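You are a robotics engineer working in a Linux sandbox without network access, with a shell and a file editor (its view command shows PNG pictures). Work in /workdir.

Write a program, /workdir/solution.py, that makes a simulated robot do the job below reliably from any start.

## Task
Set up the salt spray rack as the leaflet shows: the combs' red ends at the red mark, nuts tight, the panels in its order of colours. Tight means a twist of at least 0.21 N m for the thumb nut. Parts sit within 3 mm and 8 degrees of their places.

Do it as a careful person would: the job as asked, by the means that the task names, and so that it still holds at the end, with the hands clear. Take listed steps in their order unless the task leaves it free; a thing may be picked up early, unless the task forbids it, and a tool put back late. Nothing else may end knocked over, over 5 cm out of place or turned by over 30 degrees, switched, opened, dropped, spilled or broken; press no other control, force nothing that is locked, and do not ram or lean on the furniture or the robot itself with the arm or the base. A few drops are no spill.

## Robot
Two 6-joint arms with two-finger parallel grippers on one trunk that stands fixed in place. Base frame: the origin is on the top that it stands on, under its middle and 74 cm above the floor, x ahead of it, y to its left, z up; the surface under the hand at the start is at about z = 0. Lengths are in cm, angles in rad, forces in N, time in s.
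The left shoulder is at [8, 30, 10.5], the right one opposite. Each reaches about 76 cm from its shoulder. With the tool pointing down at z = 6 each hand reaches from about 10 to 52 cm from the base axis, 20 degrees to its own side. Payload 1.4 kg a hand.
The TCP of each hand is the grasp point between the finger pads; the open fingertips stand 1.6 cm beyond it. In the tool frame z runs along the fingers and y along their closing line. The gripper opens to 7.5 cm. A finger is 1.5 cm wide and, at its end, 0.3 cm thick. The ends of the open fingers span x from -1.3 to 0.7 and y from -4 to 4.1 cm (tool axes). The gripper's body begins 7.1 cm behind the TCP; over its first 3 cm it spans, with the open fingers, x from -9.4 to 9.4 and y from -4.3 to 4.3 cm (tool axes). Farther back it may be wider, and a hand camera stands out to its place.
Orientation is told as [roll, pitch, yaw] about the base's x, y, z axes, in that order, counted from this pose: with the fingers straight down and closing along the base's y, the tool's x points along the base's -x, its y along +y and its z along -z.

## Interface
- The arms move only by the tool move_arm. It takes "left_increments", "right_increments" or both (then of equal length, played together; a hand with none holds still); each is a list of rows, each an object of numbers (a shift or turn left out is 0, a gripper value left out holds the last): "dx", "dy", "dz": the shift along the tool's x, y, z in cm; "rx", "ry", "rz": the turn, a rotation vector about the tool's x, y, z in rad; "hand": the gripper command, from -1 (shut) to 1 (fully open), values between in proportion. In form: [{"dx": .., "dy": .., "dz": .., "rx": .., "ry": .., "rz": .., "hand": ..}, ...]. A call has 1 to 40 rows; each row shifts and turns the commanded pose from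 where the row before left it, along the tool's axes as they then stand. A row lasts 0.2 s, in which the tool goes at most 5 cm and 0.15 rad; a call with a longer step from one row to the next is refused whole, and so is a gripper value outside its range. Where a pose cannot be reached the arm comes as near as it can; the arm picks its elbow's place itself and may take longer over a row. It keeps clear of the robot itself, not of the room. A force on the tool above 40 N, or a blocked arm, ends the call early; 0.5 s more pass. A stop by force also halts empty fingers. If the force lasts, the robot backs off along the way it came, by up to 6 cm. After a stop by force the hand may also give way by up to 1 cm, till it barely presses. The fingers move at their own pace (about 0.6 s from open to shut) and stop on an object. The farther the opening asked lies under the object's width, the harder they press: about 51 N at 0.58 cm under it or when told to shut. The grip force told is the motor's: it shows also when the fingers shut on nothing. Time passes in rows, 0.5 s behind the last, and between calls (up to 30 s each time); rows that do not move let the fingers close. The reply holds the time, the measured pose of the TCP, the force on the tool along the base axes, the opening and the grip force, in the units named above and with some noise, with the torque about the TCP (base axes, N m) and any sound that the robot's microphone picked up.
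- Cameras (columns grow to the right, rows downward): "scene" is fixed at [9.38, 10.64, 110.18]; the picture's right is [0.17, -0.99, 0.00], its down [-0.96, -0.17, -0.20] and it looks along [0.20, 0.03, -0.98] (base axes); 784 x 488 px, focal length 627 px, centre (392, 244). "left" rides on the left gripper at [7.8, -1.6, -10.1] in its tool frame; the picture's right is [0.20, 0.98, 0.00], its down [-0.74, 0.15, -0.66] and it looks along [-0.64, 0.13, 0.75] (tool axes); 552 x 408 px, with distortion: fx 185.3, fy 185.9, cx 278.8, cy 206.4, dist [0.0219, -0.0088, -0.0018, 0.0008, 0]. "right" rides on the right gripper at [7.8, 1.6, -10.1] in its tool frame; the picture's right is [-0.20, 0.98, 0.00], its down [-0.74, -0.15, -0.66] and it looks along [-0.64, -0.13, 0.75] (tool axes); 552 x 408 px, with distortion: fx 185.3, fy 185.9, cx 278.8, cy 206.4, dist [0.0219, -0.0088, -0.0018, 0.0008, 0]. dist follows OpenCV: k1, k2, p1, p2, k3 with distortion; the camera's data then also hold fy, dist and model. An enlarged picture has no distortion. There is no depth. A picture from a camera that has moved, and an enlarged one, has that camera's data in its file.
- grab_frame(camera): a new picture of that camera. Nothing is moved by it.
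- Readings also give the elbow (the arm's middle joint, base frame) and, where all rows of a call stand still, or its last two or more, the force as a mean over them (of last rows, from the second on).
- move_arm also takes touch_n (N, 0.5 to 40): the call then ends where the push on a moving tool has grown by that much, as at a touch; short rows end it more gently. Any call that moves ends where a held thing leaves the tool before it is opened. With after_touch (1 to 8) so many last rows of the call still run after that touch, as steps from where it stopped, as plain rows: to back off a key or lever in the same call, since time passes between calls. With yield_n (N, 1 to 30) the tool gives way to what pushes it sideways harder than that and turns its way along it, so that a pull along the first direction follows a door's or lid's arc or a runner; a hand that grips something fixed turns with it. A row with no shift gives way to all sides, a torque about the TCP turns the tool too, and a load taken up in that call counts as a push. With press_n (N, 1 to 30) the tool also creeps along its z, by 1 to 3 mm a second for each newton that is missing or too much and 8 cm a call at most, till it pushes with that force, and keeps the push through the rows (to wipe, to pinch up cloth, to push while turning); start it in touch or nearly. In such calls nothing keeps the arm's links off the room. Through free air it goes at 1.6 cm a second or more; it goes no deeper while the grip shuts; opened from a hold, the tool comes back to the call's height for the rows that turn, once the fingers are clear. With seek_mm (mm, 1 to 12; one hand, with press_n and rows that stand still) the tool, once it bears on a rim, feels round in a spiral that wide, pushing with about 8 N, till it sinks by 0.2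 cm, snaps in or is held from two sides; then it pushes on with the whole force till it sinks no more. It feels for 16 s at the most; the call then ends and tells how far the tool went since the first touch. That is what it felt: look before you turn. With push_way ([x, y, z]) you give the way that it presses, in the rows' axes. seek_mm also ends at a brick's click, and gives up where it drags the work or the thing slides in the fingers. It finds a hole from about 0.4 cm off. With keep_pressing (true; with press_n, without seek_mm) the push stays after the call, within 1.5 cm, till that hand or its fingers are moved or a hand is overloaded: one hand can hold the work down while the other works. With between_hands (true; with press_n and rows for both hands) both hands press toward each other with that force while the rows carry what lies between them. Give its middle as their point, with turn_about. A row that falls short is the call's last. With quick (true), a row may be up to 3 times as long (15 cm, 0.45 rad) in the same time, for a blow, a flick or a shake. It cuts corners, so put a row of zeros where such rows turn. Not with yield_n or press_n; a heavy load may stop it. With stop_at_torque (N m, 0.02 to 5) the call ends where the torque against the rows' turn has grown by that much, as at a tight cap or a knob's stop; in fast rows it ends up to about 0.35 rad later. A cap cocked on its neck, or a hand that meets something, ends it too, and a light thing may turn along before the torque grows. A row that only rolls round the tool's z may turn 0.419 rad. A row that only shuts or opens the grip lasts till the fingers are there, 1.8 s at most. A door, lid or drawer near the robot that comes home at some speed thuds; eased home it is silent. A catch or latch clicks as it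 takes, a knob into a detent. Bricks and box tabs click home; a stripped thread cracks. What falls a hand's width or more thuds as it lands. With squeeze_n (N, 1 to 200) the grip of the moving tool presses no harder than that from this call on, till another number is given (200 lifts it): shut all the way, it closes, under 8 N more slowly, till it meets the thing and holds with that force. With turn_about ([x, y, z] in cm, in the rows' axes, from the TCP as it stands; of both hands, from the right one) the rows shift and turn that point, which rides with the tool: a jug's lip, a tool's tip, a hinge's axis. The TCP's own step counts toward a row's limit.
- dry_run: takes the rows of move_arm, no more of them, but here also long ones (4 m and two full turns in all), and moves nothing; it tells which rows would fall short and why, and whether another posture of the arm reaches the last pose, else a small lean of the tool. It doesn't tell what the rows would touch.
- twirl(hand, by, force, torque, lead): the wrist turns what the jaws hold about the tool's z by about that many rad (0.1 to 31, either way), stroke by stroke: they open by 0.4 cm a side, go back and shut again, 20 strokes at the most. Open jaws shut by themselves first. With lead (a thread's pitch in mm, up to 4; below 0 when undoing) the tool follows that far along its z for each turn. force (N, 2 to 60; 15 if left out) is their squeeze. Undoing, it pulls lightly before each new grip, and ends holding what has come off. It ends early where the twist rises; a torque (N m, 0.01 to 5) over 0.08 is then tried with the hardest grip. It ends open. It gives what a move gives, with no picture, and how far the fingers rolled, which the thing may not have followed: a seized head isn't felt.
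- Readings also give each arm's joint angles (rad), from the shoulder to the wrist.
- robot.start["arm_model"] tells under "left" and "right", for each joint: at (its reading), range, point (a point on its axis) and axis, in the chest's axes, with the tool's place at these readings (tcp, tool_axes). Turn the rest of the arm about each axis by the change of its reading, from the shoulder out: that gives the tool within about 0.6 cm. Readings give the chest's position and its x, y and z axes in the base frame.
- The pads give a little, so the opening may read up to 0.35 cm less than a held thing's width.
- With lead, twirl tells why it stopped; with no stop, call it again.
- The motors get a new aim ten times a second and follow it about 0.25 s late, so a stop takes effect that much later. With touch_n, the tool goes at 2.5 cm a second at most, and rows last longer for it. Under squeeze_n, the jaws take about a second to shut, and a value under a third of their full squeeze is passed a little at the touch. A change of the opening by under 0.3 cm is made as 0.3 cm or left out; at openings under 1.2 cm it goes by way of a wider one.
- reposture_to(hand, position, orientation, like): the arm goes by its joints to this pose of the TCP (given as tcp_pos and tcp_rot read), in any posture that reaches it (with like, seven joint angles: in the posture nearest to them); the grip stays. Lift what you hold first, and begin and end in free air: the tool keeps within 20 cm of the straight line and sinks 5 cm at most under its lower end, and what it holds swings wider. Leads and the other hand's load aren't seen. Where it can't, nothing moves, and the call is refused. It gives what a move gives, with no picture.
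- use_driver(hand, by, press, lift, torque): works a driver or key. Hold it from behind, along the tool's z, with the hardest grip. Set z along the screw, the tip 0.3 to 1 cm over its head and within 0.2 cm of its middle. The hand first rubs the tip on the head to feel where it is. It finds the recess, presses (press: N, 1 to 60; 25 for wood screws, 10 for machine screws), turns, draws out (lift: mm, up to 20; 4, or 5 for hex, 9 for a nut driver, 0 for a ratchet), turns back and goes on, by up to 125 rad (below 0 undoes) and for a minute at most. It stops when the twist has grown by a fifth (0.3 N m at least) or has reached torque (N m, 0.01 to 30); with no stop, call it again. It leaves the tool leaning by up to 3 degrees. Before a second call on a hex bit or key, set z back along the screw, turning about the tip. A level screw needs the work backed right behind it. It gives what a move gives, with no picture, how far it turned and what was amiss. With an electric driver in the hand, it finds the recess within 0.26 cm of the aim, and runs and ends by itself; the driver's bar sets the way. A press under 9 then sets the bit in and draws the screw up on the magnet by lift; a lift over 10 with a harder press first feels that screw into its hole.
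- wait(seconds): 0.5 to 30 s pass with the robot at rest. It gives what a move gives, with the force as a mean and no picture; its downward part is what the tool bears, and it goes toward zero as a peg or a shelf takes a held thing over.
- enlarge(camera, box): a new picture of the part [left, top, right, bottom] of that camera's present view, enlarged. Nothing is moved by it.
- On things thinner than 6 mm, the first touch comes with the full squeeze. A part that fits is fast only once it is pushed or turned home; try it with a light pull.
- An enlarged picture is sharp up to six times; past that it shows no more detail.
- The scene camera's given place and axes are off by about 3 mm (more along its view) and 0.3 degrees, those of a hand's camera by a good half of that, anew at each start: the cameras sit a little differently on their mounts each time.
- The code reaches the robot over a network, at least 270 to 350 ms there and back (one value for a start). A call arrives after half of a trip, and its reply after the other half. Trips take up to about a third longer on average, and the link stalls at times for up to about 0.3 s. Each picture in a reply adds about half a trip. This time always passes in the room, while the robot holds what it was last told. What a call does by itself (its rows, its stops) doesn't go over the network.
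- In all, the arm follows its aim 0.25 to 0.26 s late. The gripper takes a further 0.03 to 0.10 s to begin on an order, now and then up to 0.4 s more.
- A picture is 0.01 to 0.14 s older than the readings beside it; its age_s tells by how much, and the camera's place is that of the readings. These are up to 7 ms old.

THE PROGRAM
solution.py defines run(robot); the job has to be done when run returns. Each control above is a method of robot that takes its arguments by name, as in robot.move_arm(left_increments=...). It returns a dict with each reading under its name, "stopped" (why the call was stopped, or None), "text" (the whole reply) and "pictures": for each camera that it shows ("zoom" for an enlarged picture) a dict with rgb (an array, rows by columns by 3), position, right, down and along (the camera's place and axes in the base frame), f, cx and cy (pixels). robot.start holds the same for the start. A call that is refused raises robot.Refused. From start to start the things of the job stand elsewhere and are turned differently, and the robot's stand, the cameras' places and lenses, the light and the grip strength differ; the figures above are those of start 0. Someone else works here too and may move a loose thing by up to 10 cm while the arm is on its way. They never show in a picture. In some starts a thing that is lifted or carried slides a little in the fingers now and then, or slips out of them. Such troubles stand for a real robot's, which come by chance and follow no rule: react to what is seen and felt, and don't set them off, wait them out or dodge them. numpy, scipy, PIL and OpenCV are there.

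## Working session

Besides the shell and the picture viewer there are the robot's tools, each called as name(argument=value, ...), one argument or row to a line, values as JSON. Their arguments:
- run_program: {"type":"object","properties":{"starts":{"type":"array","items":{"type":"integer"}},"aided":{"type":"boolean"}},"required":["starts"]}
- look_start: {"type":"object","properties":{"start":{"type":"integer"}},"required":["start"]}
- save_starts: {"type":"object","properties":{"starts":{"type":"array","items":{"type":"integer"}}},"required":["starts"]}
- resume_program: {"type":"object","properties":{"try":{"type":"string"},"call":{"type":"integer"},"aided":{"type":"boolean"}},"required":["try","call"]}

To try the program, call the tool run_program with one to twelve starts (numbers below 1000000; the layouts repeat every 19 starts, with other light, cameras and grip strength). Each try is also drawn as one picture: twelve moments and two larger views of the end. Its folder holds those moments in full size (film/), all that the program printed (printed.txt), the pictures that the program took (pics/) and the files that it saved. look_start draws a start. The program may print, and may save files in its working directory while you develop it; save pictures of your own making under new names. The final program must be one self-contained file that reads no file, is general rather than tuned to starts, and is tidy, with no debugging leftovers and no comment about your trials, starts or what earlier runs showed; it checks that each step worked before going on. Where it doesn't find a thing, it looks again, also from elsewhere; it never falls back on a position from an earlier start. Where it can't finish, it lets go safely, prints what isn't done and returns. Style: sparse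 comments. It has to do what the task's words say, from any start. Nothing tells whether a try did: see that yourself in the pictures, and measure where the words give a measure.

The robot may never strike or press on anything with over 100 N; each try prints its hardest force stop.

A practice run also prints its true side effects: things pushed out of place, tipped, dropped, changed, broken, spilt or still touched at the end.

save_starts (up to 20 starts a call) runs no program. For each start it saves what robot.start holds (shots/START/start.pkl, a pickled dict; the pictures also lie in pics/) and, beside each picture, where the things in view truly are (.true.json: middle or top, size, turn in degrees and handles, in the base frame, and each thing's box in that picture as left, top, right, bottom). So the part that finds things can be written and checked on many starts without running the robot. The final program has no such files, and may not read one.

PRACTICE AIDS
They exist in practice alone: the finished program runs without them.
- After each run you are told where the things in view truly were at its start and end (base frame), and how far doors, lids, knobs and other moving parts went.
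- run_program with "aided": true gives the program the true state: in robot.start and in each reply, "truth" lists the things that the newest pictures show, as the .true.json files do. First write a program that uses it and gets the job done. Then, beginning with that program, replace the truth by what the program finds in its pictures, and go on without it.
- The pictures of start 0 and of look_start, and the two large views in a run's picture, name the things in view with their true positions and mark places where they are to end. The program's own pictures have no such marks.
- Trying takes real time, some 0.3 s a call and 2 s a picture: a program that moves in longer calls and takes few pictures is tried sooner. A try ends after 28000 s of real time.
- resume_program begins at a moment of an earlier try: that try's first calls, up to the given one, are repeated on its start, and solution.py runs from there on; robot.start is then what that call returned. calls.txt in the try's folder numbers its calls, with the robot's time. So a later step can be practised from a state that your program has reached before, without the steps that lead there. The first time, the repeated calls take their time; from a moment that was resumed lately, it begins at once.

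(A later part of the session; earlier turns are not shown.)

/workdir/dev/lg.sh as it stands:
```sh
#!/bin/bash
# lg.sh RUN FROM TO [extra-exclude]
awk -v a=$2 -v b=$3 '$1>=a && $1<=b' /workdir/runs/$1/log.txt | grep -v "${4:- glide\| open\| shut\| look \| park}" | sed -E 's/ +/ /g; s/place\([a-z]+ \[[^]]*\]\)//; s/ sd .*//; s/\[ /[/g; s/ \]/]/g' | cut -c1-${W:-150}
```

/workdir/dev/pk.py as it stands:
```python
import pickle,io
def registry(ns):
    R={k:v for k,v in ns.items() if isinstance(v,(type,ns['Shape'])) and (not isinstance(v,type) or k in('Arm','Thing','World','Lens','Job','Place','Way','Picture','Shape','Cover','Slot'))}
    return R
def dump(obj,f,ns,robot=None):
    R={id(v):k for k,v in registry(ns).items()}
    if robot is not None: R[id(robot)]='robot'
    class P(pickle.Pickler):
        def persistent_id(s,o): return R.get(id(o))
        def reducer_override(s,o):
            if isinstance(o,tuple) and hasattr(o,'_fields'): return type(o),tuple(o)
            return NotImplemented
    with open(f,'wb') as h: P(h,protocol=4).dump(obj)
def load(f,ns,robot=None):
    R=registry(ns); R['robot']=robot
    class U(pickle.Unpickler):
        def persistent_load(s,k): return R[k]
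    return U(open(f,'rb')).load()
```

```bash
cd /workdir/dev; export OMP_NUM_THREADS=1 OPENBLAS_NUM_THREADS=1; python lk.py 047_start55 189 194b 194 194r; cat ../src/p4_world.py
```

```text
# ---------------------------------------------------------------- what is known

LEEWAYS = (1, 3, 8)


class Thing:
    """Something with an uncertain pose, kept relative to the table, an arm or another thing."""

    def __init__(self, shape, slot, parent=None, local=None):
        self.shape, self.slot, self.parent, self.local = shape, slot, parent, local
        self.colour, self.misses, self.sightings, self.last, self.home = None, 0, 0, None, (None, None)
        self.cast, self.tints = np.zeros(2), np.zeros((6, 4))

    def __str__(self):
        return f"{self.colour} panel" if self.colour else self.shape.name

    @property
    def pose(self):
        if self.local is None:
            raise Trouble(f"the {self} is lost")
        if isinstance(self.parent, Arm):
            return self.parent.true_tool() @ self.local
        return self.parent.pose @ self.local if self.parent else self.local

    @property
    def known(self):
        return self.local is not None and (not isinstance(self.parent, Thing) or self.parent.known)


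class World:
    """A Kalman filter over the arms' reading errors, the cameras' places and the things' poses."""
    PLAY = np.array([0.22, 0.2, 0.2, 0.25, 0.25, 0.25]) * DEG
    IN_SLOT = spread([0.03, 0.1, 0.02], [0.2, 2, 0.5])

    def __init__(self, robot):
        self.robot = robot
        self.arms = [Arm(robot, "left"), Arm(robot, "right")]
        slots = (np.arange(6) + 6 * i for i in itertools.count())
        for arm in self.arms:
            arm.slot = np.concatenate([next(slots) for _ in range(4)])
        shapes = (LEAFLET, BASE, BLOCK, FUNNEL, CYLINDER, COMB, NUT, BAR, STAND, PANEL)
        self.things = [Thing(s, next(slots)) for s in shapes for _ in range(s.count)]
        self.leaflet, self.base, self.block = self.things[:3]
        self.cameras = {name: Thing(None, next(slots)) for name in ("scene", "left", "right")}
        self.P = np.zeros((next(slots)[0],) * 2)
        self.table = [-30.0, 42.0]
        self.surveyed = self.passing = False
        self.cells = grid(np.arange(0, 60, 4.0), np.arange(-88, 90, 4.0), [1.0])
        self.interest = np.ones(len(self.cells))
        for panel, x in zip(self.all(PANEL), BLOCK_SLOTS):
            self.put(panel, self.block, shift(x, 0, 0.6), self.IN_SLOT)
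        for name, arm in (("scene", None), ("left", self.arms[0]), ("right", self.arms[1])):
            camera = self.cameras[name]
            camera.name, camera.lens = name, Lens(robot.start["pictures"][name])
            if arm:
                camera.mount = inv(arm.tool(arm.q)) @ camera.lens.given
                self.put(camera, arm, camera.mount, spread(0.18, 0.2))
                offsets, sags = np.array([0.7, 0.7, 0.9, 3, 3, 3]) * DEG, np.array([0, 0.6, 0.6, 0.6, 0.6, 0]) * DEG
                self.P[arm.slot, arm.slot] = np.r_[offsets, sags, self.PLAY, [1.5] * 3, [0.35 * DEG] * 3] ** 2
                self.update(self.locate(arm)[1][:3], np.zeros(3), 0.5 ** 2 * np.eye(3))
                arm.camera = camera
            else:
                self.put(camera, None, camera.lens.given, spread([0.3, 0.3, 0.7], 0.3))

    def all(self, shape):
        return [t for t in self.things if t.shape is shape]

    def known(self):
        return [t for t in self.things if t.known]

    def children(self, parent):
        return [t for t in self.things if t.parent is parent and t.local is not None]

    def other(self, arm):
        return self.arms[arm is self.arms[0]]

    def put(self, thing, parent, local, C):
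        thing.parent, thing.local, thing.misses = parent, local, 0
        self.P[thing.slot] = self.P[:, thing.slot] = 0
        self.loosen(thing, C)

    def loosen(self, thing, C):
        self.P[np.ix_(thing.slot, thing.slot)] += C

    def locate(self, node):
        """A pose, and how it depends on the filter's state."""
        H = np.zeros((6, len(self.P)))
        if node is None:
            return np.eye(4), H
        if isinstance(node, Arm):
            T, J = node.true_tool(), node.jacobian(node.true_angles(node.q))
            H[:, node.slot] = np.hstack([J, J * node.loads(node.q), J, adjoint(inv(T) @ shift(*node.root))])
            return T, H
        T, H = self.locate(node.parent)
        H = adjoint(inv(node.local)) @ H
        H[:, node.slot] += np.eye(6)
        return T @ node.local, H

    def relative(self, thing, to):
        (A, Ha), (B, Hb) = self.locate(to), self.locate(thing)
        M = inv(A) @ B
        return M, Hb - adjoint(inv(M)) @ Ha

    def attach(self, thing, parent):
        self.age()
        thing.local, H = self.relative(thing, parent)
        thing.parent = parent
        self.P[thing.slot] = H @ self.P
        self.P[:, thing.slot] = self.P @ H.T

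    def age(self):
        """Play in the joints is forgotten as they move."""
        for arm in self.arms:
            keep, slot = np.exp(-arm.travel / 0.8), arm.slot[12:18]
            arm.errors[12:18] *= keep
            self.P[slot] *= keep[:, None]
            self.P[:, slot] *= keep
            self.P[slot, slot] += (1 - keep ** 2) * self.PLAY ** 2 + np.minimum(0.4 * arm.travel, 0.1 * DEG) ** 2
            arm.travel[:] = 0

    def surprise(self, H, z, R):
        return z @ np.linalg.solve(H @ self.P @ H.T + R, z)

    def update(self, H, z, R):
        K = np.linalg.solve(H @ self.P @ H.T + R, H @ self.P).T
        self.P = self.P - K @ H @ self.P
        self.P = (self.P + self.P.T) / 2
        change = K @ z
        for arm in self.arms:
            arm.errors = arm.errors + change[arm.slot]
        for thing in self.things + list(self.cameras.values()):
            if thing.local is not None:
                thing.local = thing.local @ twist(change[thing.slot])

    def snapshot(self):
        nodes = self.things + list(self.cameras.values())
        return self.P.copy(), [a.errors.copy() for a in self.arms], [(t, t.parent, t.local) for t in nodes]

    def restore(self, snapshot):
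        self.P = snapshot[0].copy()
        for arm, errors in zip(self.arms, snapshot[1]):
            arm.errors = errors.copy()
        for thing, parent, local in snapshot[2]:
            thing.parent, thing.local = parent, local

    @staticmethod
    def on_table(shape, pose, shifts, yaw):
        """The spread of something that can only slide and turn on the table."""
        A = adjoint(inv(pose) @ shift(*pose[:3, 3]))
        C = A @ spread([shifts, shifts, shape.lift], [0.1, 0.1, yaw]) @ A.T
        if shape.round:
            C[5], C[:, 5], C[5, 5] = 0, 0, 1e-6
        return C

    def slack(self, thing, leeway=1.0):
        """How far a thing may be from where it was left without being sought anew."""
        if thing.parent is None:
            extent = norm(np.ptp(np.vstack(thing.shape.corners), axis=0))
            return leeway ** 2 * self.on_table(thing.shape, thing.pose, 0.25, 40 / extent ** 1.2)
        if isinstance(thing.parent, Arm):
            A = adjoint(inv(thing.local) @ shift(z=0.8))
            rock = leeway if thing.shape is FUNNEL else 0.4 * min(leeway, 1)  # the pads keep the other parts square
            return A @ spread([0.2 * leeway, 0.04 * min(leeway, 1), 0.2 * leeway], [rock, 3 * leeway, rock]) @ A.T
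        return leeway ** 2 * spread(0.1, 0.8)

    def balls(self, arm, q):
        B = arm_balls(arm.side, arm.width)
        F = arm.true_frames(q)[B[:, 4].astype(int)]
        return np.c_[apply(F, B[:, None, :3])[:, 0], B[:, 3:]]

    def cover(self, camera, but=(), pose=None):
        back = inv(camera.pose if pose is None else pose)
        shapes = [(t.shape, back @ t.pose, 0.08) for t in self.known() if t not in but]
        balls = [np.c_[np.linspace((0, 0, 3), (-24, 0, 60), 16), np.full(16, 4.5)]]
        for arm in self.arms:
            balls.append(np.c_[np.linspace(arm.root - 7 * UP, arm.root + 2 * UP, 3), np.full(3, 5.0)])
            B = self.balls(arm, arm.q)
            if camera.parent is arm:
                tool = inv(camera.local)
                shapes += [(FINGER, tool @ k @ shift(y=arm.width / 2), 0.18) for k in (np.eye(4), MIRROR)]
                shapes.append((PALM, tool, 0.3))
                B = B[B[:, 4] < 2] if pose is None else B[:0]
            balls.append(B[:, :4] + [0, 0, 0, 0.3])
        balls = np.vstack(balls)
        return Cover(shapes, np.c_[apply(back, balls[:, :3]), balls[:, 3]])

    # ------------------------------------------------------------ looking

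    def shoot(self, camera, around=None):
        """A picture, enlarged around some points if they are given."""
        if around is None:
            data = self.robot.grab_frame(camera=camera.name)["pictures"][camera.name]
        else:
            wide = camera.lens
            U = np.clip(wide.pixels(apply(inv(camera.pose), around)), 0, wide.size)
            size = wide.size * np.clip((np.ptp(U, axis=0) / wide.size).max(), 0.22, 1)
            corner = np.clip((U.min(0) + U.max(0) - size) / 2, 0, wide.size - size)
            frame = np.r_[corner, corner + size].astype(int).tolist()
            data = self.robot.enlarge(camera=camera.name, box=frame)["pictures"]["zoom"]
        picture = Picture(data, camera)
        if camera.parent:
            camera.parent.note(camera.parent.q, picture.given @ inv(camera.mount))
        self.age()
        return picture

    def observe(self, picture, thing, leeways=(1,), least=0.5):
        """Refines a thing's pose. True if it is there, False if it is not, None if the picture cannot tell."""
        M, H = self.relative(thing, picture.eye)
        if not picture.may_show(apply(M, thing.shape.spots[:, :3])):
            return None
        C, cover = 2 * H @ self.P @ H.T + spread(0.03, 0.1), self.cover(picture.eye, [thing])
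        fit = Fit(picture, thing.shape, M, C, cover)
        enough, granted = 0.7 * fit.points, 0
        for leeway in leeways:
            if fit.points >= 25 and fit.quality < 0.8:
                wider = max((Fit(picture, thing.shape, M, C + self.slack(thing, leeway), cover, coarse)
                             for coarse in ((0, 4) if picture.focal[0] > 300 else (0,))), key=lambda f: f.quality * (f.points >= enough))
                if wider.points >= enough and wider.quality > max(fit.quality + 0.12, 0.62):
                    fit, granted = wider, leeway
        self.loosen(thing, self.slack(thing, granted))
        if fit.points < 25:
            return None
        if fit.quality < least:
            in_view = picture.distortion is not None or picture.shows(picture.pixels(apply(M, thing.shape.spots[:, :3]))).mean() > 0.5
            return False if in_view and fit.points > 0.4 * fit.contour.whole and fit.contrast < 0.35 else None
        A = adjoint(shift(*fit.contour.X.mean(0)))
        R = fit.noise + A @ spread(0.012 + min(0.001, 0.8 / picture.focal[0]) * np.median(fit.contour.Y[:, 2]), 0.1) @ A.T
        if self.surprise(H, fit.shifted, R) > 22:
            if fit.quality < 0.62:
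                return None
            self.loosen(thing, self.slack(thing, 0.3))
            R = R * max(1, self.surprise(H, fit.shifted, R) / 16)
        self.update(H, fit.shifted, R)
        thing.misses, thing.sightings = 0, thing.sightings + 1
        for patch, total in zip(thing.shape.patches, thing.tints):
            total += picture.tint(apply(fit.M, patch), cover)
        return True

    def bearings(self, picture):
        """Roughly fixes a hand camera's pose by everything known in its picture."""
        camera, H = self.locate(picture.eye)
        C = H @ self.P @ H.T
        if np.trace(C[3:, 3:]) < (1.0 * DEG) ** 2:
            return
        parts = [(t, Contour(picture, t.shape, inv(camera) @ t.pose, self.cover(picture.eye, [t]))) for t in self.known()]
        parts = [(c.Y, c.U, c.N, c.colour) for _, c in parts if len(c.X)]
        if parts:
            Y, U, N, colour = map(np.concatenate, zip(*parts))
            J = pixel_jacobian(picture, np.eye(4), Y)
            d = align(picture, U, N, colour, J, 1.5 * C + spread(0.2, 0.2))
            J = (J * N[..., None]).sum(1)[colour > 0]
            self.update(H, -d, inv(J.T @ J / max(len(J), 50) + 0.01 * inv(C)) + spread(0.3, 0.3))

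    def review(self, picture, things=None, handled=None):
        """Observes known things; those that are not where they were are sought nearby, or forgotten."""
        before = self.snapshot()
        self.bearings(picture)
        seen = {t: self.observe(picture, t, LEEWAYS if t is handled else (1,)) for t in things or self.things if t.known}
        missed = [t for t, there in seen.items() if there is False and t.parent is None]
        if len(missed) > max(2, list(seen.values()).count(True)):
            self.restore(before)
            return {}
        for thing in missed:
            pose, misses = thing.local, thing.misses
            thing.last, thing.local = pose, None
            if not self.search(picture, thing, within=14):
                thing.local, thing.misses = pose, misses
                self.doubt(thing)
        return seen

    def doubt(self, thing):
        thing.misses += 1
        if thing.misses > 1:
            self.forget(thing)

    def forget(self, thing):
        thing.last, thing.parent, thing.local = thing.pose, None, None
        self.interest += 0.05 + 8 * np.exp(-(norm(self.cells[:, :2] - thing.last[:2, 3], axis=1) / 10) ** 2)

    def over_table(self, X):
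        return (X[:, 0] > -9) & (X[:, 0] < 64) & (X[:, 1] > self.table[0] - 2) & (X[:, 1] < self.table[1] + 2)

    def measure_table(self, picture):
        X = grid(np.arange(0, 50, 2.0), np.arange(-110, 110, 2.0), [0])
        Y = apply(inv(picture.eye.pose), X)
        U = picture.pixels(Y)
        bare = (Y[:, 2] > 0.6 * norm(Y, axis=1)) & picture.shows(U) & (picture.sample(picture.maps, SOLID, U) < 0.3)
        ys = X[:110, 1][bare.reshape(-1, 110).sum(0) > 5]
        self.table = [min([self.table[0], *ys]), max([self.table[1], *ys])]

    @staticmethod
    def overlaps(shape, pose, things):
        X = apply(pose, shape.spots[shape.spots[:, 4] > 0, :3])
        others = [(FIXTURES, X)] + [(t.shape, apply(inv(t.pose), X)) for t in things]
        return any(np.mean((Y @ S[:, :3].T + S[:, 3]).max(1) < 0.15) > 0.2 for other, Y in others for S in other.solids)

    def search(self, picture, thing, within=None):
        """Seeks a thing whose place is not known, anywhere or within a distance of its last place."""
        def allowed(X):
            return self.over_table(X) & (within is None or norm(X[:, :2] - thing.last[:2, 3], axis=1) < within + extent)

        panels = self.children(thing) if thing is self.block else []
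        slots = [BLOCK_SLOTS[self.all(PANEL).index(p)] for p in panels]
        shape = make_block(slots) if panels else thing.shape
        body, extent = shape.spots[shape.spots[:, 4] > 0, :3], norm(shape.spots[:, :2], axis=1).max()
        camera, H = self.locate(picture.eye)
        rivals = [t for t in self.known() if t.sightings > 2 or thing is not self.block]
        cover, fits = self.cover(picture.eye), []
        for usual, rest in zip([True] + [False] * 3, shape.rests):
            found = [c for c in candidates(picture, camera, shape, rest, cover, allowed) if allowed(apply(c[1], body)).all()]
            for score, pose in found[:4 if usual else 3]:
                A = adjoint(inv(pose) @ camera) @ H
                C = self.on_table(shape, pose, 0.7, 1.5 * shape.pitch / DEG) + A @ self.P @ A.T + spread(0.03, 0.1)
                fit = Fit(picture, shape, inv(camera) @ pose, C, cover)
                quality, contrast = (0.42, 0.15) if panels else (0.62 if usual and within is None else 0.72, 0.3)
                if (fit.points > 30 and fit.quality > quality and fit.contrast > contrast
                        and fit.points > 0.45 * fit.contour.whole and not self.overlaps(shape, camera @ fit.M, rivals)):
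                    away = 0 if thing.last is None else min(norm((pose - thing.last)[:2, 3]), 12)
                    fits.append((fit.quality + 0.3 * fit.contrast + 0.2 * score + 0.1 * usual - 0.008 * away, pose, fit))
        for _, pose, fit in sorted(fits, key=lambda f: -f[0])[:2]:
            before = self.snapshot()
            self.put(thing, None, pose, self.on_table(shape, pose, 3.0, 20))
            self.update(self.relative(thing, picture.eye)[1], fit.shifted, 2 * fit.noise + spread(0.1, 0.3))
            if len(panels) == len(BLOCK_SLOTS) and thing.last is not None and thing.last[:2, 0] @ pose[:2, 0] < 0:
                self.put(thing, None, thing.local @ rz(np.pi), self.on_table(shape, thing.local @ rz(np.pi), 0.3, 1))
            for panel, x in zip(panels, slots):
                self.put(panel, thing, shift(x, 0, 0.6), self.IN_SLOT)
                panel.tints[:] = 0
            seen = [self.observe(picture, panel) for panel in panels]
            if seen.count(True) >= min(len(panels), 4) and False not in seen:
                thing.sightings = 1
                for other in self.known() if panels else ():
                    if other.parent is None and other is not thing and self.overlaps(other.shape, other.pose, [thing]):
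                        self.forget(other)
                return True
            self.restore(before)
        return False

    def search_home(self, picture, thing):
        """Seeks a lost part in the slot or seat where it last stood."""
        (parent, local), before = thing.home, self.snapshot()
        if not isinstance(parent, Thing) or not parent.known or any(
                t.shape is thing.shape and norm((t.local - local)[:3, 3]) < 1 for t in self.children(parent)):
            return False
        self.put(thing, parent, local, spread(0.1, 1.5))
        if self.observe(picture, thing, least=0.72):
            return True
        self.restore(before)
        return False

    def search_all(self, picture):
        failed = set()
        for thing in self.things:
            if thing.local is None and not self.search_home(picture, thing):
                if thing.shape not in failed and not self.search(picture, thing):
                    failed.add(thing.shape)
        Y = apply(inv(picture.eye.pose), self.cells)
        clear = (Y[:, 2] > 2) & picture.shows(picture.pixels(Y), 20)
        clear[clear] = ~self.cover(picture.eye).hides(Y[clear])
        self.interest[clear] *= 1 - 0.8 * ramp(picture.focal[0] / norm(Y[clear], axis=1), 2, 8)
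```

View /workdir/view/s.png

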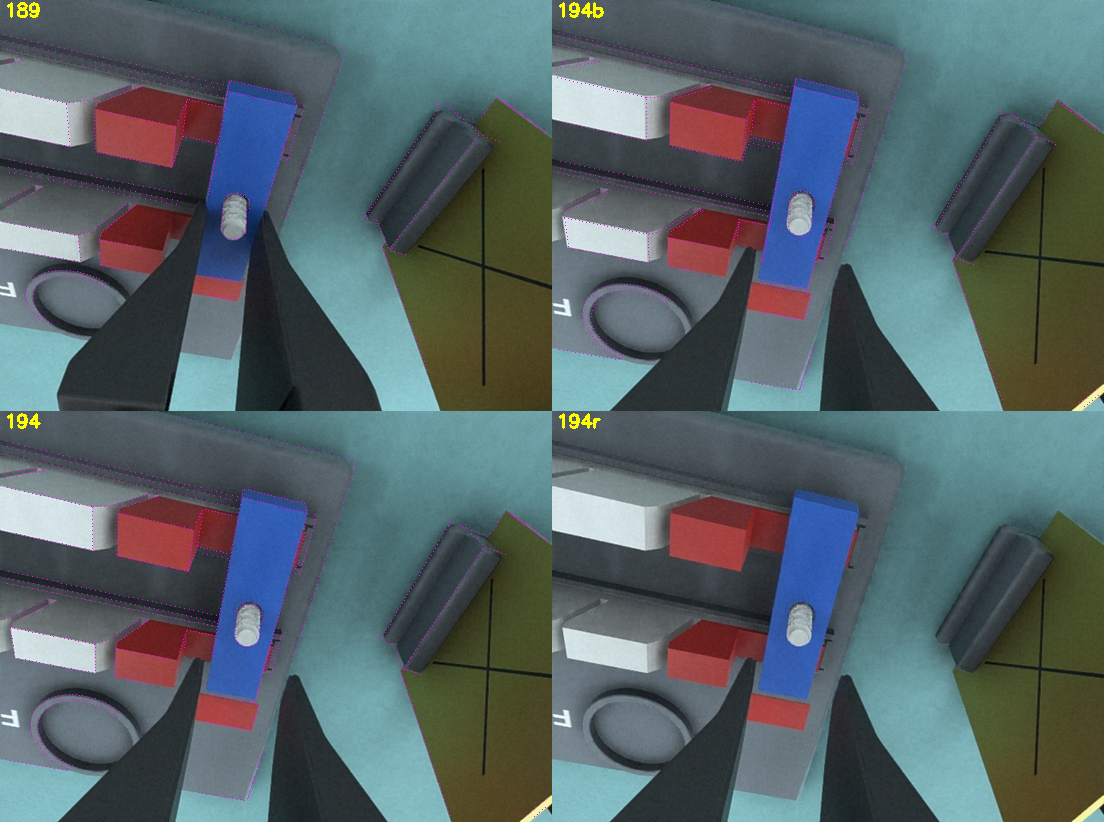

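```bash
cd /workdir/dev; grep -n "inspect\*" ../runs/047_start49/log.txt | cut -c1-60; n=$(grep "inspect\*" ../runs/047_start49/log.txt | head -1 | awk '{print $1}'); W=120 ./lg.sh 047_start49 $n 1465 ' glide\| open\| park\| travel\|settle\|resync\| look \|let_go\| enter\|check_hold' | head -100
```

```text
980:1147  1869s  inspect*
1147 1869s = watch True [-0.06 -0.07 0.01] [-0.14 2.38 0.16]
1147 1869s inspect*
1147 1869s look_at [25.15 -12.95 5.03] 12
1152 1878s look_at [27.06 -24.79 5.] 12
1161 1896s plan black panel18 [1.98 way(1.4 right f86 t0 o1.3) [[0. 0. 0.]]]
1161 1896s deliver* [black panel18] 
1161 1896s plan black panel18 [2.09 way(1.5 right f49 t1 o1.3) [[0. 0. 0.]]]
1161 1896s pick* black panel18 way(1.5 right f49 t1 o1.3)
1161 1896s grasp black panel18 way(1.5 right f49 t1 o1.3)
1176 1919s shut 200 -> 0.14
1178 1922s find_again right black panel18
1179 1922s plan black panel18 [0.66 way(0.0 right f49 t0 o0.0) [[0. 0. 0.]]]
1179 1922s insert* black panel18  [0. 0. 0.]
1179 1922s bring right black panel18  [0. 0. 0.]
1181 1926s STOPPED move_arm stopped in row 6 (right hand): the held thing left the tool; the commanded pose is now the m
1181 1926s bring TROUBLE the right arm was stopped: stopped in row 6 (right hand): the held thing left the tool; the com
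1181 1926s insert TROUBLE the right arm was stopped: stopped in row 6 (right hand): the held thing left the tool; the co
1181 1926s recover
1182 1927s seek_fallen right black panel18
1182 1927s find_again right black panel18
1184 1927s forget black panel18
1186 1927s look_at [20. -28. 1.] 12
1192 1937s look_at [32. -16. 1.] 12
1197 1944s look_at [20. -24. 1.] 12
1202 1950s look_at [24. -24. 1.] 12
1207 1957s look_at [20. -24. 1.] 12
1212 1965s look_at [24. -16. 1.] 12
1217 1973s look_at [32. -28. 1.] 12
1222 1980s look_at [24. -28. 1.] 12
1227 1987s look_at [8. 28. 1.] 12
1232 1998s look_at [24. -24. 1.] 12
1237 2004s look_at [28. -32. 1.] 12
1242 2012s look_at [28. -16. 1.] 12
1247 2020s look_at [8. -24. 1.] 12
1252 2027s recover
1253 2027s found at home black panel18 [24.18 -23.11 2.61]
1253 2027s plan black panel18 [2.59 way(2.1 right f86 t0 o2.2) [[0. 0. 0.]]]
1253 2027s pick* black panel18 way(2.1 right f86 t0 o2.2)
1253 2027s grasp black panel18 way(2.1 right f86 t0 o2.2)
1258 2037s grasp TROUBLE the black panel is not where it was
1258 2037s pick TROUBLE the black panel is not where it was
1258 2037s recover
1258 2037s plan black panel18 [2.87 way(1.8 right f154 t0 o2.2) [[0. 0. 0.]]]
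1258 2037s pick* black panel18 way(1.8 right f154 t0 o2.2)
1258 2037s grasp black panel18 way(1.8 right f154 t0 o2.2)
1263 2042s forget black panel18
1263 2042s grasp TROUBLE the black panel is not where it was
1263 2042s pick TROUBLE the black panel is not where it was
1263 2042s recover
1264 2042s look_at [28. -16. 1.] 12
1269 2051s found at home black panel18 [24.34 -22.83 2.76]
1269 2051s plan black panel18 [18.78 way(1.7 right f313 t0 o7.5) [[0. 0. 0.]]]
1269 2051s pick* black panel18 way(1.7 right f313 t0 o7.5)
1269 2051s grasp black panel18 way(1.7 right f313 t0 o7.5)
1274 2059s grasp TROUBLE the black panel is not where it was
1274 2059s pick TROUBLE the black panel is not where it was
1274 2059s recover
1274 2059s plan black panel18 [18.76 way(1.7 right f313 t0 o7.5) [[0. 0. 0.]]]
1274 2059s pick* black panel18 way(1.7 right f313 t0 o7.5)
1274 2059s grasp black panel18 way(1.7 right f313 t0 o7.5)
1278 2064s forget black panel18
1278 2064s grasp TROUBLE the black panel is not where it was
1278 2064s pick TROUBLE the black panel is not where it was
1278 2064s recover
1279 2064s look_at [28. -24. 1.] 12
1284 2071s look_at [32. -24. 1.] 12
1289 2080s look_at [24. -24. 1.] 12
1294 2089s look_at [28. -28. 1.] 12
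1299 2095s look_at [24. -24. 1.] 12
1304 2103s look_at [28. -24. 1.] 12
1309 2110s look_at [28. -20. 1.] 12
1314 2116s look_at [32. -16. 1.] 12
1319 2124s look_at [20. -12. 1.] 12
1324 2131s look_at [24. -24. 1.] 12
1329 2140s look_at [28. -32. 1.] 12
1334 2149s look_at [28. -28. 1.] 12
1339 2159s look_at [32. -16. 1.] 12
1344 2168s recover
1345 2168s look_at [24. -20. 1.] 12
1350 2175s look_at [24. -24. 1.] 12
1355 2181s look_at [28. -20. 1.] 12
1360 2190s look_at [28. -20. 1.] 12
1365 2196s look_at [20. -16. 1.] 12
1370 2203s look_at [32. -24. 1.] 12
1375 2212s look_at [24. -24. 1.] 12
1380 2220s look_at [24. -28. 1.] 12
1385 2227s look_at [20. -28. 1.] 12
1390 2234s look_at [20. -24. 1.] 12
1395 2242s look_at [24. -24. 1.] 12
1400 2249s look_at [20. -28. 1.] 12
1405 2256s look_at [24. -20. 1.] 12
1410 2264s recover
1411 2264s look_at [32. -28. 1.] 12
1416 2272s look_at [20. -28. 1.] 12
1421 2278s look_at [28. -20. 1.] 12
1426 2286s look_at [24. -24. 1.] 12
1431 2296s look_at [24. -24. 1.] 12
1436 2305s look_at [20. -20. 1.] 12
1440 2314s found at home black panel18 [24.2 -22.98 2.59]
1441 2314s plan black panel18 [3.11 way(2.2 right f88 t0 o2.2) [[0. 0. 0.]]]
```

```bash
cd /workdir/dev; export OMP_NUM_THREADS=1 OPENBLAS_NUM_THREADS=1; ls ../runs/047_start49/st | grep -o "look1[12][0-9][0-9]" | sed 's/look//' | sort -n | awk '$1>1170 && $1<1275' | tr '\n' ' '; python lk.py 047_start49 1183r 1191r 1257b 1273b; sed -n '/def make_comb/,/^def make_bar/p;/^PLATE/,/^STUD_X/p' ../src/p2_shapes.py | head -50; head -12 ../src/p2_shapes.py
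```

```text
1179 1183 1184 1185 1186 1191 1192 1196 1197 1201 1202 1206 1207 1211 1212 1216 1217 1221 1222 1226 1227 1231 1232 1236 1237 1241 1242 1246 1247 1251 1252 1253 1257 1258 1262 1263 1264 1268 1269 1273 1274 PLATE = 1.4
GROOVES = (-1.5, -5.9)
STUD_X, STUD_Y, STUD_TOP = 13.8, -3.7, 4.9
def make_comb():
    s = Shape("comb", 2)
    profile = [(-15, 0), (-15, 1), (-11.6, 1), (-11.6, 3.2)]
    for x in SLOTS:
        mouth, throat = x + 2.4 * np.tan(LEAN), x + 2.0 * np.tan(LEAN)
        profile += [(mouth - 0.35, 3.2), (throat - 0.15, 2.8), (x - 0.15, 0.8), (x + 0.15, 0.8), (throat + 0.15, 2.8),
                    (mouth + 0.35, 3.2)]
    P = np.array([(x, 0, z) for x, z in profile + [(11.6, 3.2), (11.6, 1), (15, 1), (15, 0)]], float)
    across = np.array([0, 0.6, 0])
    normals = np.cross(unit(np.roll(P, -1, 0) - P), [0, 1, 0])
    for a, b, n, before in zip(P, np.roll(P, -1, 0), normals, np.roll(normals, 1, 0)):
        in_slot = max(abs(a[0]), abs(b[0])) < 11 and min(a[2], b[2]) < 3
        colour = RED if max(a[0], b[0]) < -9.4 and min(a[2], b[2]) > 0.9 else WHITE if min(a[2], b[2]) > 0.9 else PLAIN
        for k in (-1, 1):
            s.edge(a + k * across, b + k * across, n, k * unit(across), 1, PLAIN if in_slot else colour, -n - k * across)
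        if abs(a[0]) > 11 or a[2] > 3:
            s.edge(a - across, a + across, n, before, 1, PLAIN, -n - before)
    s.solid(box(-15, 15, -0.6, 0.6, 0, 1))
    s.solid(box(-11.6, 11.6, -0.6, 0.6, 0, 3.2))
    s.anchor, s.colour, s.pitch = np.array([-10.6, 0, 2.6]), RED, 1.5 * DEG
    s.spot(np.array([(-14, 0, 0.9), (-12.7, 0, 0.9), (-10.6, 0, 2.2), (-10.6, 0, 3.1)]), RED, 0.35)
    s.spot(np.vstack([grid(SLOTS + 2.6, [0], [3.2]), [(13.5, 0, 1)]]), WHITE, 0.35)
    s.spot(grid(np.linspace(-8, 14, 8), [0], [0.9]), SOLID, 0.3)
    s.spot(grid(np.linspace(-12, 12, 7), (-3.5, 3.5), [1.6]), WHITE, -0.4)
    s.spot(np.array([(-17, 0, 1), (-11, -3.5, 1.6), (-11, 3.5, 1.6), (-6, 0, 2)]), RED, -0.3)
    s.ball(grid(np.linspace(-14.5, 14.5, 30), [0], [0.55]), 0.6)
    s.ball(grid(np.linspace(-11, 11, 23), [0], [2.6]), 0.7)
    s.rests += [shift(z=0.6) @ rx(k * np.pi / 2) for k in (-1, 1)]
    return s


def make_bar():

# ---------------------------------------------------------------- shapes

LIGHTER, DARKER, PLAIN, SOLID, WHITE, DARK, RED, BLUE, YELLOW, ORANGE, PAINT = range(-2, 9)
PLATE = 1.4
GROOVES = (-1.5, -5.9)
STUD_X, STUD_Y, STUD_TOP = 13.8, -3.7, 4.9
RING_X, RING_Y = 7.5, 5.1
LEAN = 20 * DEG
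SLOTS = -10.0 + 3.5 * np.arange(6)
BLOCK_SLOTS = -10.0 + 4.0 * np.arange(6)
PAGE = shift(z=0.3) @ rx(60 * DEG)
```

View /workdir/view/s.png

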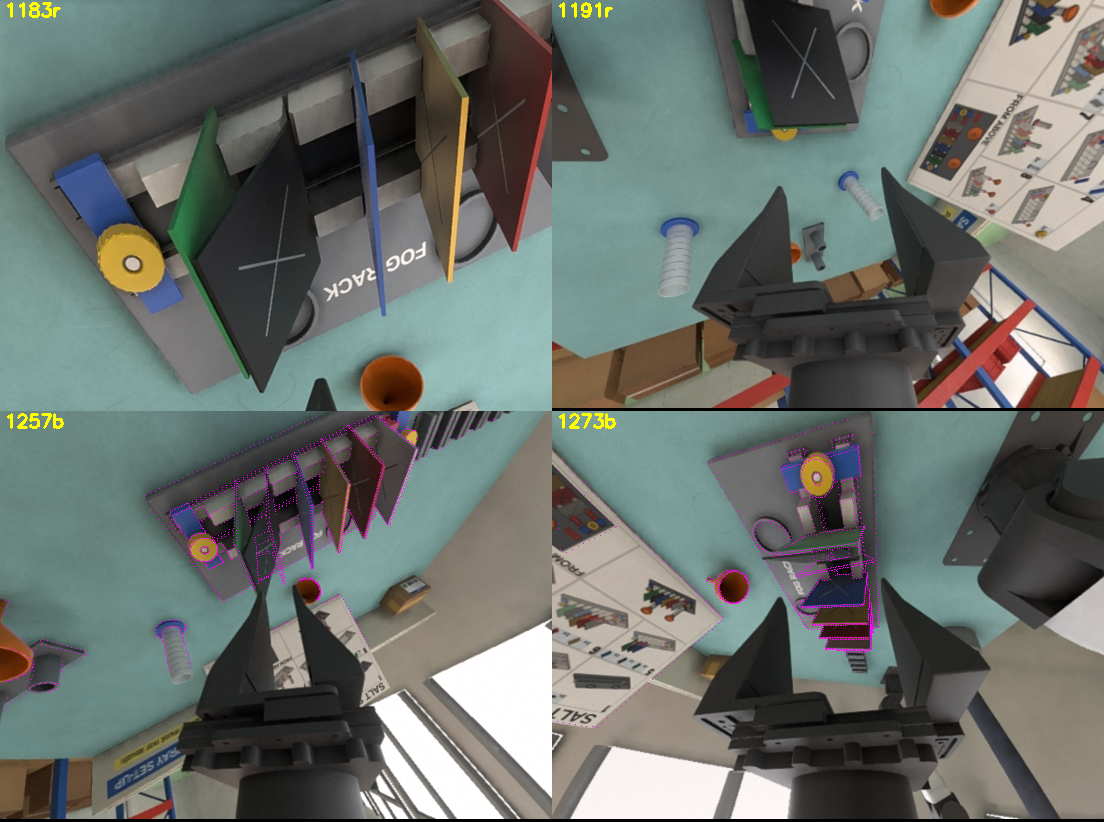

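```bash
cd /workdir/runs; for d in 04[47]_*; do grep -n "STOPPED.*left the tool" $d/log.txt | cut -d: -f1 | while read n; do echo "== $d: $(sed -n "1,${n}p" $d/log.txt | grep 'pick\*\|insert\*\|hand_over\*\|set_down\*' | tail -2 | sed -E 's/ +/ /g; s/way\(.*//; s/place\(.*//; s/\[.*//' | tr '\n' '|') $(sed -n "${n}p" $d/log.txt | awk '{print $1,$2}') -> $(sed -n "$n,\$p" $d/log.txt | grep 'found\|forget\|pick\*\|insert\*\|hand_over\*' | head -3 | sed -E 's/ +/ /g; s/way\(.*//; s/place\(.*//' | tr '\n' '|')"; done; done; cat ../src/p3_vision.py | sed -n '/^class Contour/,$p'
```

```text
== 044_start33:  40 72s insert* comb8 | 78 114s pick* comb7 | 91 138s ->  92 138s forget comb7| 94 138s found comb7 [43.27 -2.65 0.6 ]| 100 150s pick* comb7 |
== 044_start44:  740 1327s pick* red panel14 | 754 1348s insert* red panel14 | 756 1351s ->  757 1352s forget red panel14| 758 1352s found red panel14 [22.97 71.4 0.1 ]|
== 047_start40:  349 598s pick* nut10 | 363 618s insert* nut10 | 499 903s ->  586 1052s pick* green panel16 | 600 1071s insert* green panel16 | 629 1109s pick* black panel18 |
== 047_start40:  349 598s pick* nut10 | 363 618s insert* nut10 | 518 935s ->  586 1052s pick* green panel16 | 600 1071s insert* green panel16 | 629 1109s pick* black panel18 |
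== 047_start40:  349 598s pick* nut10 | 363 618s insert* nut10 | 537 972s ->  586 1052s pick* green panel16 | 600 1071s insert* green panel16 | 629 1109s pick* black panel18 |
== 047_start40:  349 598s pick* nut10 | 363 618s insert* nut10 | 556 1008s ->  586 1052s pick* green panel16 | 600 1071s insert* green panel16 | 629 1109s pick* black panel18 |
== 047_start49: 1161 1896s pick* black panel18 |1179 1922s insert* black panel18 | 1181 1926s -> 1184 1927s forget black panel18|1253 2027s found at home black panel18 [ 24.18 -23.11 2.61]|1253 2027s pick* black panel18 |
== 047_start53:  295 432s pick* nut9 | 309 454s insert* nut9 | 455 774s ->  485 819s pick* nut10 | 499 843s insert* nut10 | 671 1186s pick* green panel16 |
== 047_start54:  251 365s pick* nut9 | 265 388s insert* nut9 | 398 712s ->  427 756s pick* nut10 | 453 802s pick* nut10 | 469 830s insert* nut10 |
class Contour:
    """Points on the visible edges of a shape with the pose M in a picture's camera frame."""

    def __init__(self, picture, shape, M, cover):
        eye, E = inv(M)[:3, 3], shape.edges
        front1, front2 = (((eye - E[:, :3]) * E[:, k:k + 3]).sum(1) > 0 for k in (6, 9))
        keep = np.where(E[:, 12] > 0, front1 | front2, front1 != front2)
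        E, colour = E[keep], np.where(front1 & front2, PLAIN, E[:, 13])[keep].astype(int)
        a, d = E[:, :3], E[:, 3:6] - E[:, :3]
        sight = a + d / 2 - eye
        count = norm(np.cross(d, sight), axis=1) / np.maximum((sight ** 2).sum(1), 25) * picture.focal[0]
        count /= np.clip(count.sum() / 150, 1.2, 3)
        ends = np.r_[0, np.cumsum(np.minimum(count, 400))]
        u = np.arange(0.5, ends[-1])
        i = np.searchsorted(ends, u) - 1
        X = a[i] + d[i] * ((u - ends[i]) / (ends[i + 1] - ends[i]))[:, None]
        Y = apply(M, X)
        ok = (Y[:, 2] > 2) & picture.shows(picture.pixels(Y), 4)
        ok[ok] = ~pierced(X[ok], eye, shape.solids, -0.03)
        self.whole = ok.sum()
        ok[ok] = ~cover.hides(Y[ok])
        ok[np.flatnonzero(ok)[RNG.permutation(ok.sum())[900:]]] = False
        self.X, self.Y, i = X[ok], Y[ok], i[ok]
        self.U, self.colour, self.edge = picture.pixels(self.Y), colour[i], np.flatnonzero(keep)[i]
        T = unit(picture.pixels(apply(M, self.X + 0.01 * unit(d[i]))) - self.U)
        N = np.c_[-T[:, 1], T[:, 0]]
        inward = picture.pixels(apply(M, self.X + 0.01 * E[i, 14:17])) - self.U
        self.N = N * np.where((inward * N).sum(1) < 0, -1, 1)[:, None]


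def pixel_jacobian(picture, M, X):
    U = picture.pixels(apply(M, X))
    return np.stack([(picture.pixels(apply(M @ twist(1e-4 * e), X)) - U) * 1e4 for e in np.eye(6)], 2)


def align(picture, U, N, colour, J, C):
    """The twist, within the spread C, that best puts outlines around their colours."""
    used = np.flatnonzero(colour > 0)
    if len(used) < 8:
        return np.zeros(6)
    used = RNG.permutation(used)[:250]
    U, N, colour, root = U[used], N[used], colour[used], np.linalg.cholesky(C)
    J = (J[used] @ root).astype(np.float32)
    weight = 1 / np.sqrt(np.bincount(colour)[colour])
    weight /= weight.sum()
    width = np.median(np.sqrt((J ** 2).sum((1, 2)) / 2))
    Z = np.vstack([np.zeros(6), RNG.normal(size=(1200, 6)) * 1.2])
    maps, scale = picture.maps.copy(), 1.0
    while True:
        blur = max(1.2, 0.4 * width * scale)
        for c in np.unique(colour):
            maps[c] = cv2.blur(cv2.blur(picture.maps[c], (int(1.2 * blur) * 2 + 1,) * 2), (int(blur) * 2 + 1,) * 2)
        Q = U + (Z.astype(np.float32) @ J.reshape(-1, 6).T).reshape(len(Z), -1, 2)
        contrast = picture.sample(maps, colour, Q + blur * N) - picture.sample(maps, colour, Q - blur * N)
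        best = Z[np.argsort(0.002 * (Z * Z).sum(1) - contrast @ weight)[:16]]
        if width * scale < 1.0:
            return root @ best[0]
        scale *= 0.65
        Z = np.vstack([best, np.repeat(best, 24, 0) + RNG.normal(size=(384, 6)) * scale * 0.65])


def nearest_steps(strength, expected, window):
    s = (np.arange(strength.shape[1]) - strength.shape[1] // 2) * 0.5
    peak = np.zeros(strength.shape, bool)
    peak[:, 1:-1] = (strength[:, 1:-1] >= strength[:, :-2]) & (strength[:, 1:-1] > strength[:, 2:])
    score = peak * strength / (strength + 0.05) * np.exp(-0.5 * ((s - expected[:, None]) / window) ** 2)
    j, rows = np.clip(score.argmax(1), 1, len(s) - 2), np.arange(len(strength))
    a, b, c = strength[rows, j - 1], strength[rows, j], strength[rows, j + 1]
    offset = s[j] + 0.25 * np.clip((a - c) / np.minimum(a - 2 * b + c, -1e-6), -1, 1)
    return offset, np.where(score[rows, j] > 0.02, (b / (b + 0.04)) ** 2, 0)


class Fit:
    """A shape's pose in a picture, sought within the spread C around M; quality is the share of edges met."""

    def __init__(self, picture, shape, M, C, cover, coarse=0):
        self.M, self.quality, self.contrast, self.points = M, 0.0, 0.0, 0
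        total, prior = np.zeros(7), block_diag(inv(C), 0)
        blur = np.diag([0] * 6 + [1 / 0.3 ** 2])  # blur moves all edges in or out alike
        for window, scale in [(0, 1)] + [(2.5, coarse)] * (coarse > 0) + [(2.5, 1), (1.5, 1), (1.0, 1)]:
            c = Contour(picture, shape, self.M, cover)
            if len(c.X) < 15:
                return
            J = pixel_jacobian(picture, self.M, c.X)
            if shape.round:
                J[..., 5] = 0
            if window == 0:
                d = align(picture, c.U, c.N, c.colour, J, C)
            else:
                J = np.c_[(J * c.N[..., None]).sum(1) / scale, np.ones(len(J))]
                strength = picture.steps(c.U, c.N, 7, scale, c.colour)
                noise = 0.35 ** 2 + (0.015 * picture.focal[0] / scale / np.median(c.Y[:, 2])) ** 2
                d = np.r_[self.best_start(strength, J[:, :6], C, total[:6]), 0] if window == 2.5 else np.zeros(7)
                for _ in range(4):
                    offset, weight = nearest_steps(strength, J @ d, window)
                    weight = weight / (1 + ((offset - J @ d) / (0.5 * window)) ** 2)
                    W = J.T * weight * min(1, 40 / max(weight.sum(), 1)) / noise
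                    d = np.linalg.solve(W @ J + prior + blur, W @ offset - prior @ total)
            total[:6] += d[:6]
            self.M = self.M @ twist(d[:6])
        self.contour, self.points = c, len(c.X)
        miss = offset - J @ d
        self.met = (np.abs(miss) < 1) & (weight > 0.1)
        self.quality = self.met.mean()
        coloured = c.colour > 0
        if coloured.sum() > 5:
            inside, outside = (picture.sample(picture.maps, c.colour, c.U + k * c.N) for k in (2, -2))
            self.contrast = (inside - outside)[coloured].mean()
        noise = inv(W @ J + 0.01 * prior + blur)
        self.noise = noise[:6, :6]
        self.shifted = untwist(inv(M) @ self.M) + (noise @ (W @ miss - 0.01 * prior @ total - blur @ d))[:6]

    @staticmethod
    def best_start(strength, J, C, total):
        """Tries many small twists, so that the fit does not settle on a neighbouring line."""
        root = np.linalg.cholesky(inv(inv(C) + J.T @ J / (len(J) * 1.5)))
        used = RNG.permutation(len(J))[:300]
        gain = np.sqrt(strength[used] / (strength[used] + 0.1))
        D, rows = np.vstack([np.zeros(6), RNG.normal(size=(900, 6)) @ root.T]), np.arange(len(used))
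        for scale in (0.6, 0.35, 0.2, 0.1):
            smooth = gaussian_filter1d(gain, 3 * scale, axis=1)
            j = np.clip(np.rint(D @ J[used].T * 2).astype(int) + gain.shape[1] // 2, 0, gain.shape[1] - 1)
            cost = 0.003 * (((D + total) @ inv(C)) * (D + total)).sum(1) - smooth[rows, j].mean(1)
            best = D[np.argsort(cost)[:12]]
            D = np.vstack([best, np.repeat(best, 25, 0) + RNG.normal(size=(300, 6)) @ root.T * scale])
        return best[0]


def candidates(picture, camera, shape, rest, cover, allowed):
    """Likely poses of a shape that rests on the table, best first."""
    anchor = apply(rest, shape.anchor[None])[0]
    rows, cols = np.nonzero(picture.maps[shape.colour, ::2, ::2] > 0.5)
    rays = np.c_[(np.c_[cols, rows] * 2 + 0.5 - picture.centre) / picture.focal, np.ones(len(rows))]
    fall = rays @ camera[2, :3]
    rays = (rays * ((anchor[2] - camera[2, 3]) / np.minimum(fall, -1e-6))[:, None])[fall < -0.1]
    seeds = apply(camera, rays)
    keep = allowed(seeds)
    cell = 0.5 if shape.colour in (RED, ORANGE, YELLOW, BLUE) else 1.0
    _, first = np.unique(np.rint(seeds[keep, :2] / cell), axis=0, return_index=True)
    seeds, rays = seeds[keep][first], rays[keep][first]
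    seeds = RNG.permutation(seeds[~cover.hides(rays)])[:700] if len(seeds) else seeds
    if not len(seeds):
        return []
    upright = shape.round and abs(rest[2, 2]) > 0.99
    yaws = np.zeros(1) if upright else np.arange(0, 2 * np.pi, shape.pitch)
    turned = rz(yaws) @ shift(-anchor[0], -anchor[1]) @ rest
    spots = apply(turned, shape.spots[:, :3]) @ camera[:3, :3]
    origins = apply(inv(camera), seeds * [1, 1, 0])
    colour, weight = shape.spots[:, 3].astype(int), shape.spots[:, 4]
    score = np.zeros((len(seeds), len(yaws)))
    for i, origin in enumerate(origins):
        U = picture.pixels(spots + origin)
        score[i] = np.where(picture.shows(U, 0), picture.sample(picture.maps, colour, U), 0.3) @ weight
    found = []
    while len(found) < 5 and score.max() > 0.4:
        i, j = np.unravel_index(score.argmax(), score.shape)
        found.append((score[i, j], shift(*seeds[i, :2]) @ turned[j]))
        score[np.ix_(norm(seeds - seeds[i], axis=1) < 2.5, np.cos(yaws - yaws[j]) > 0.9)] = 0
    return found
```

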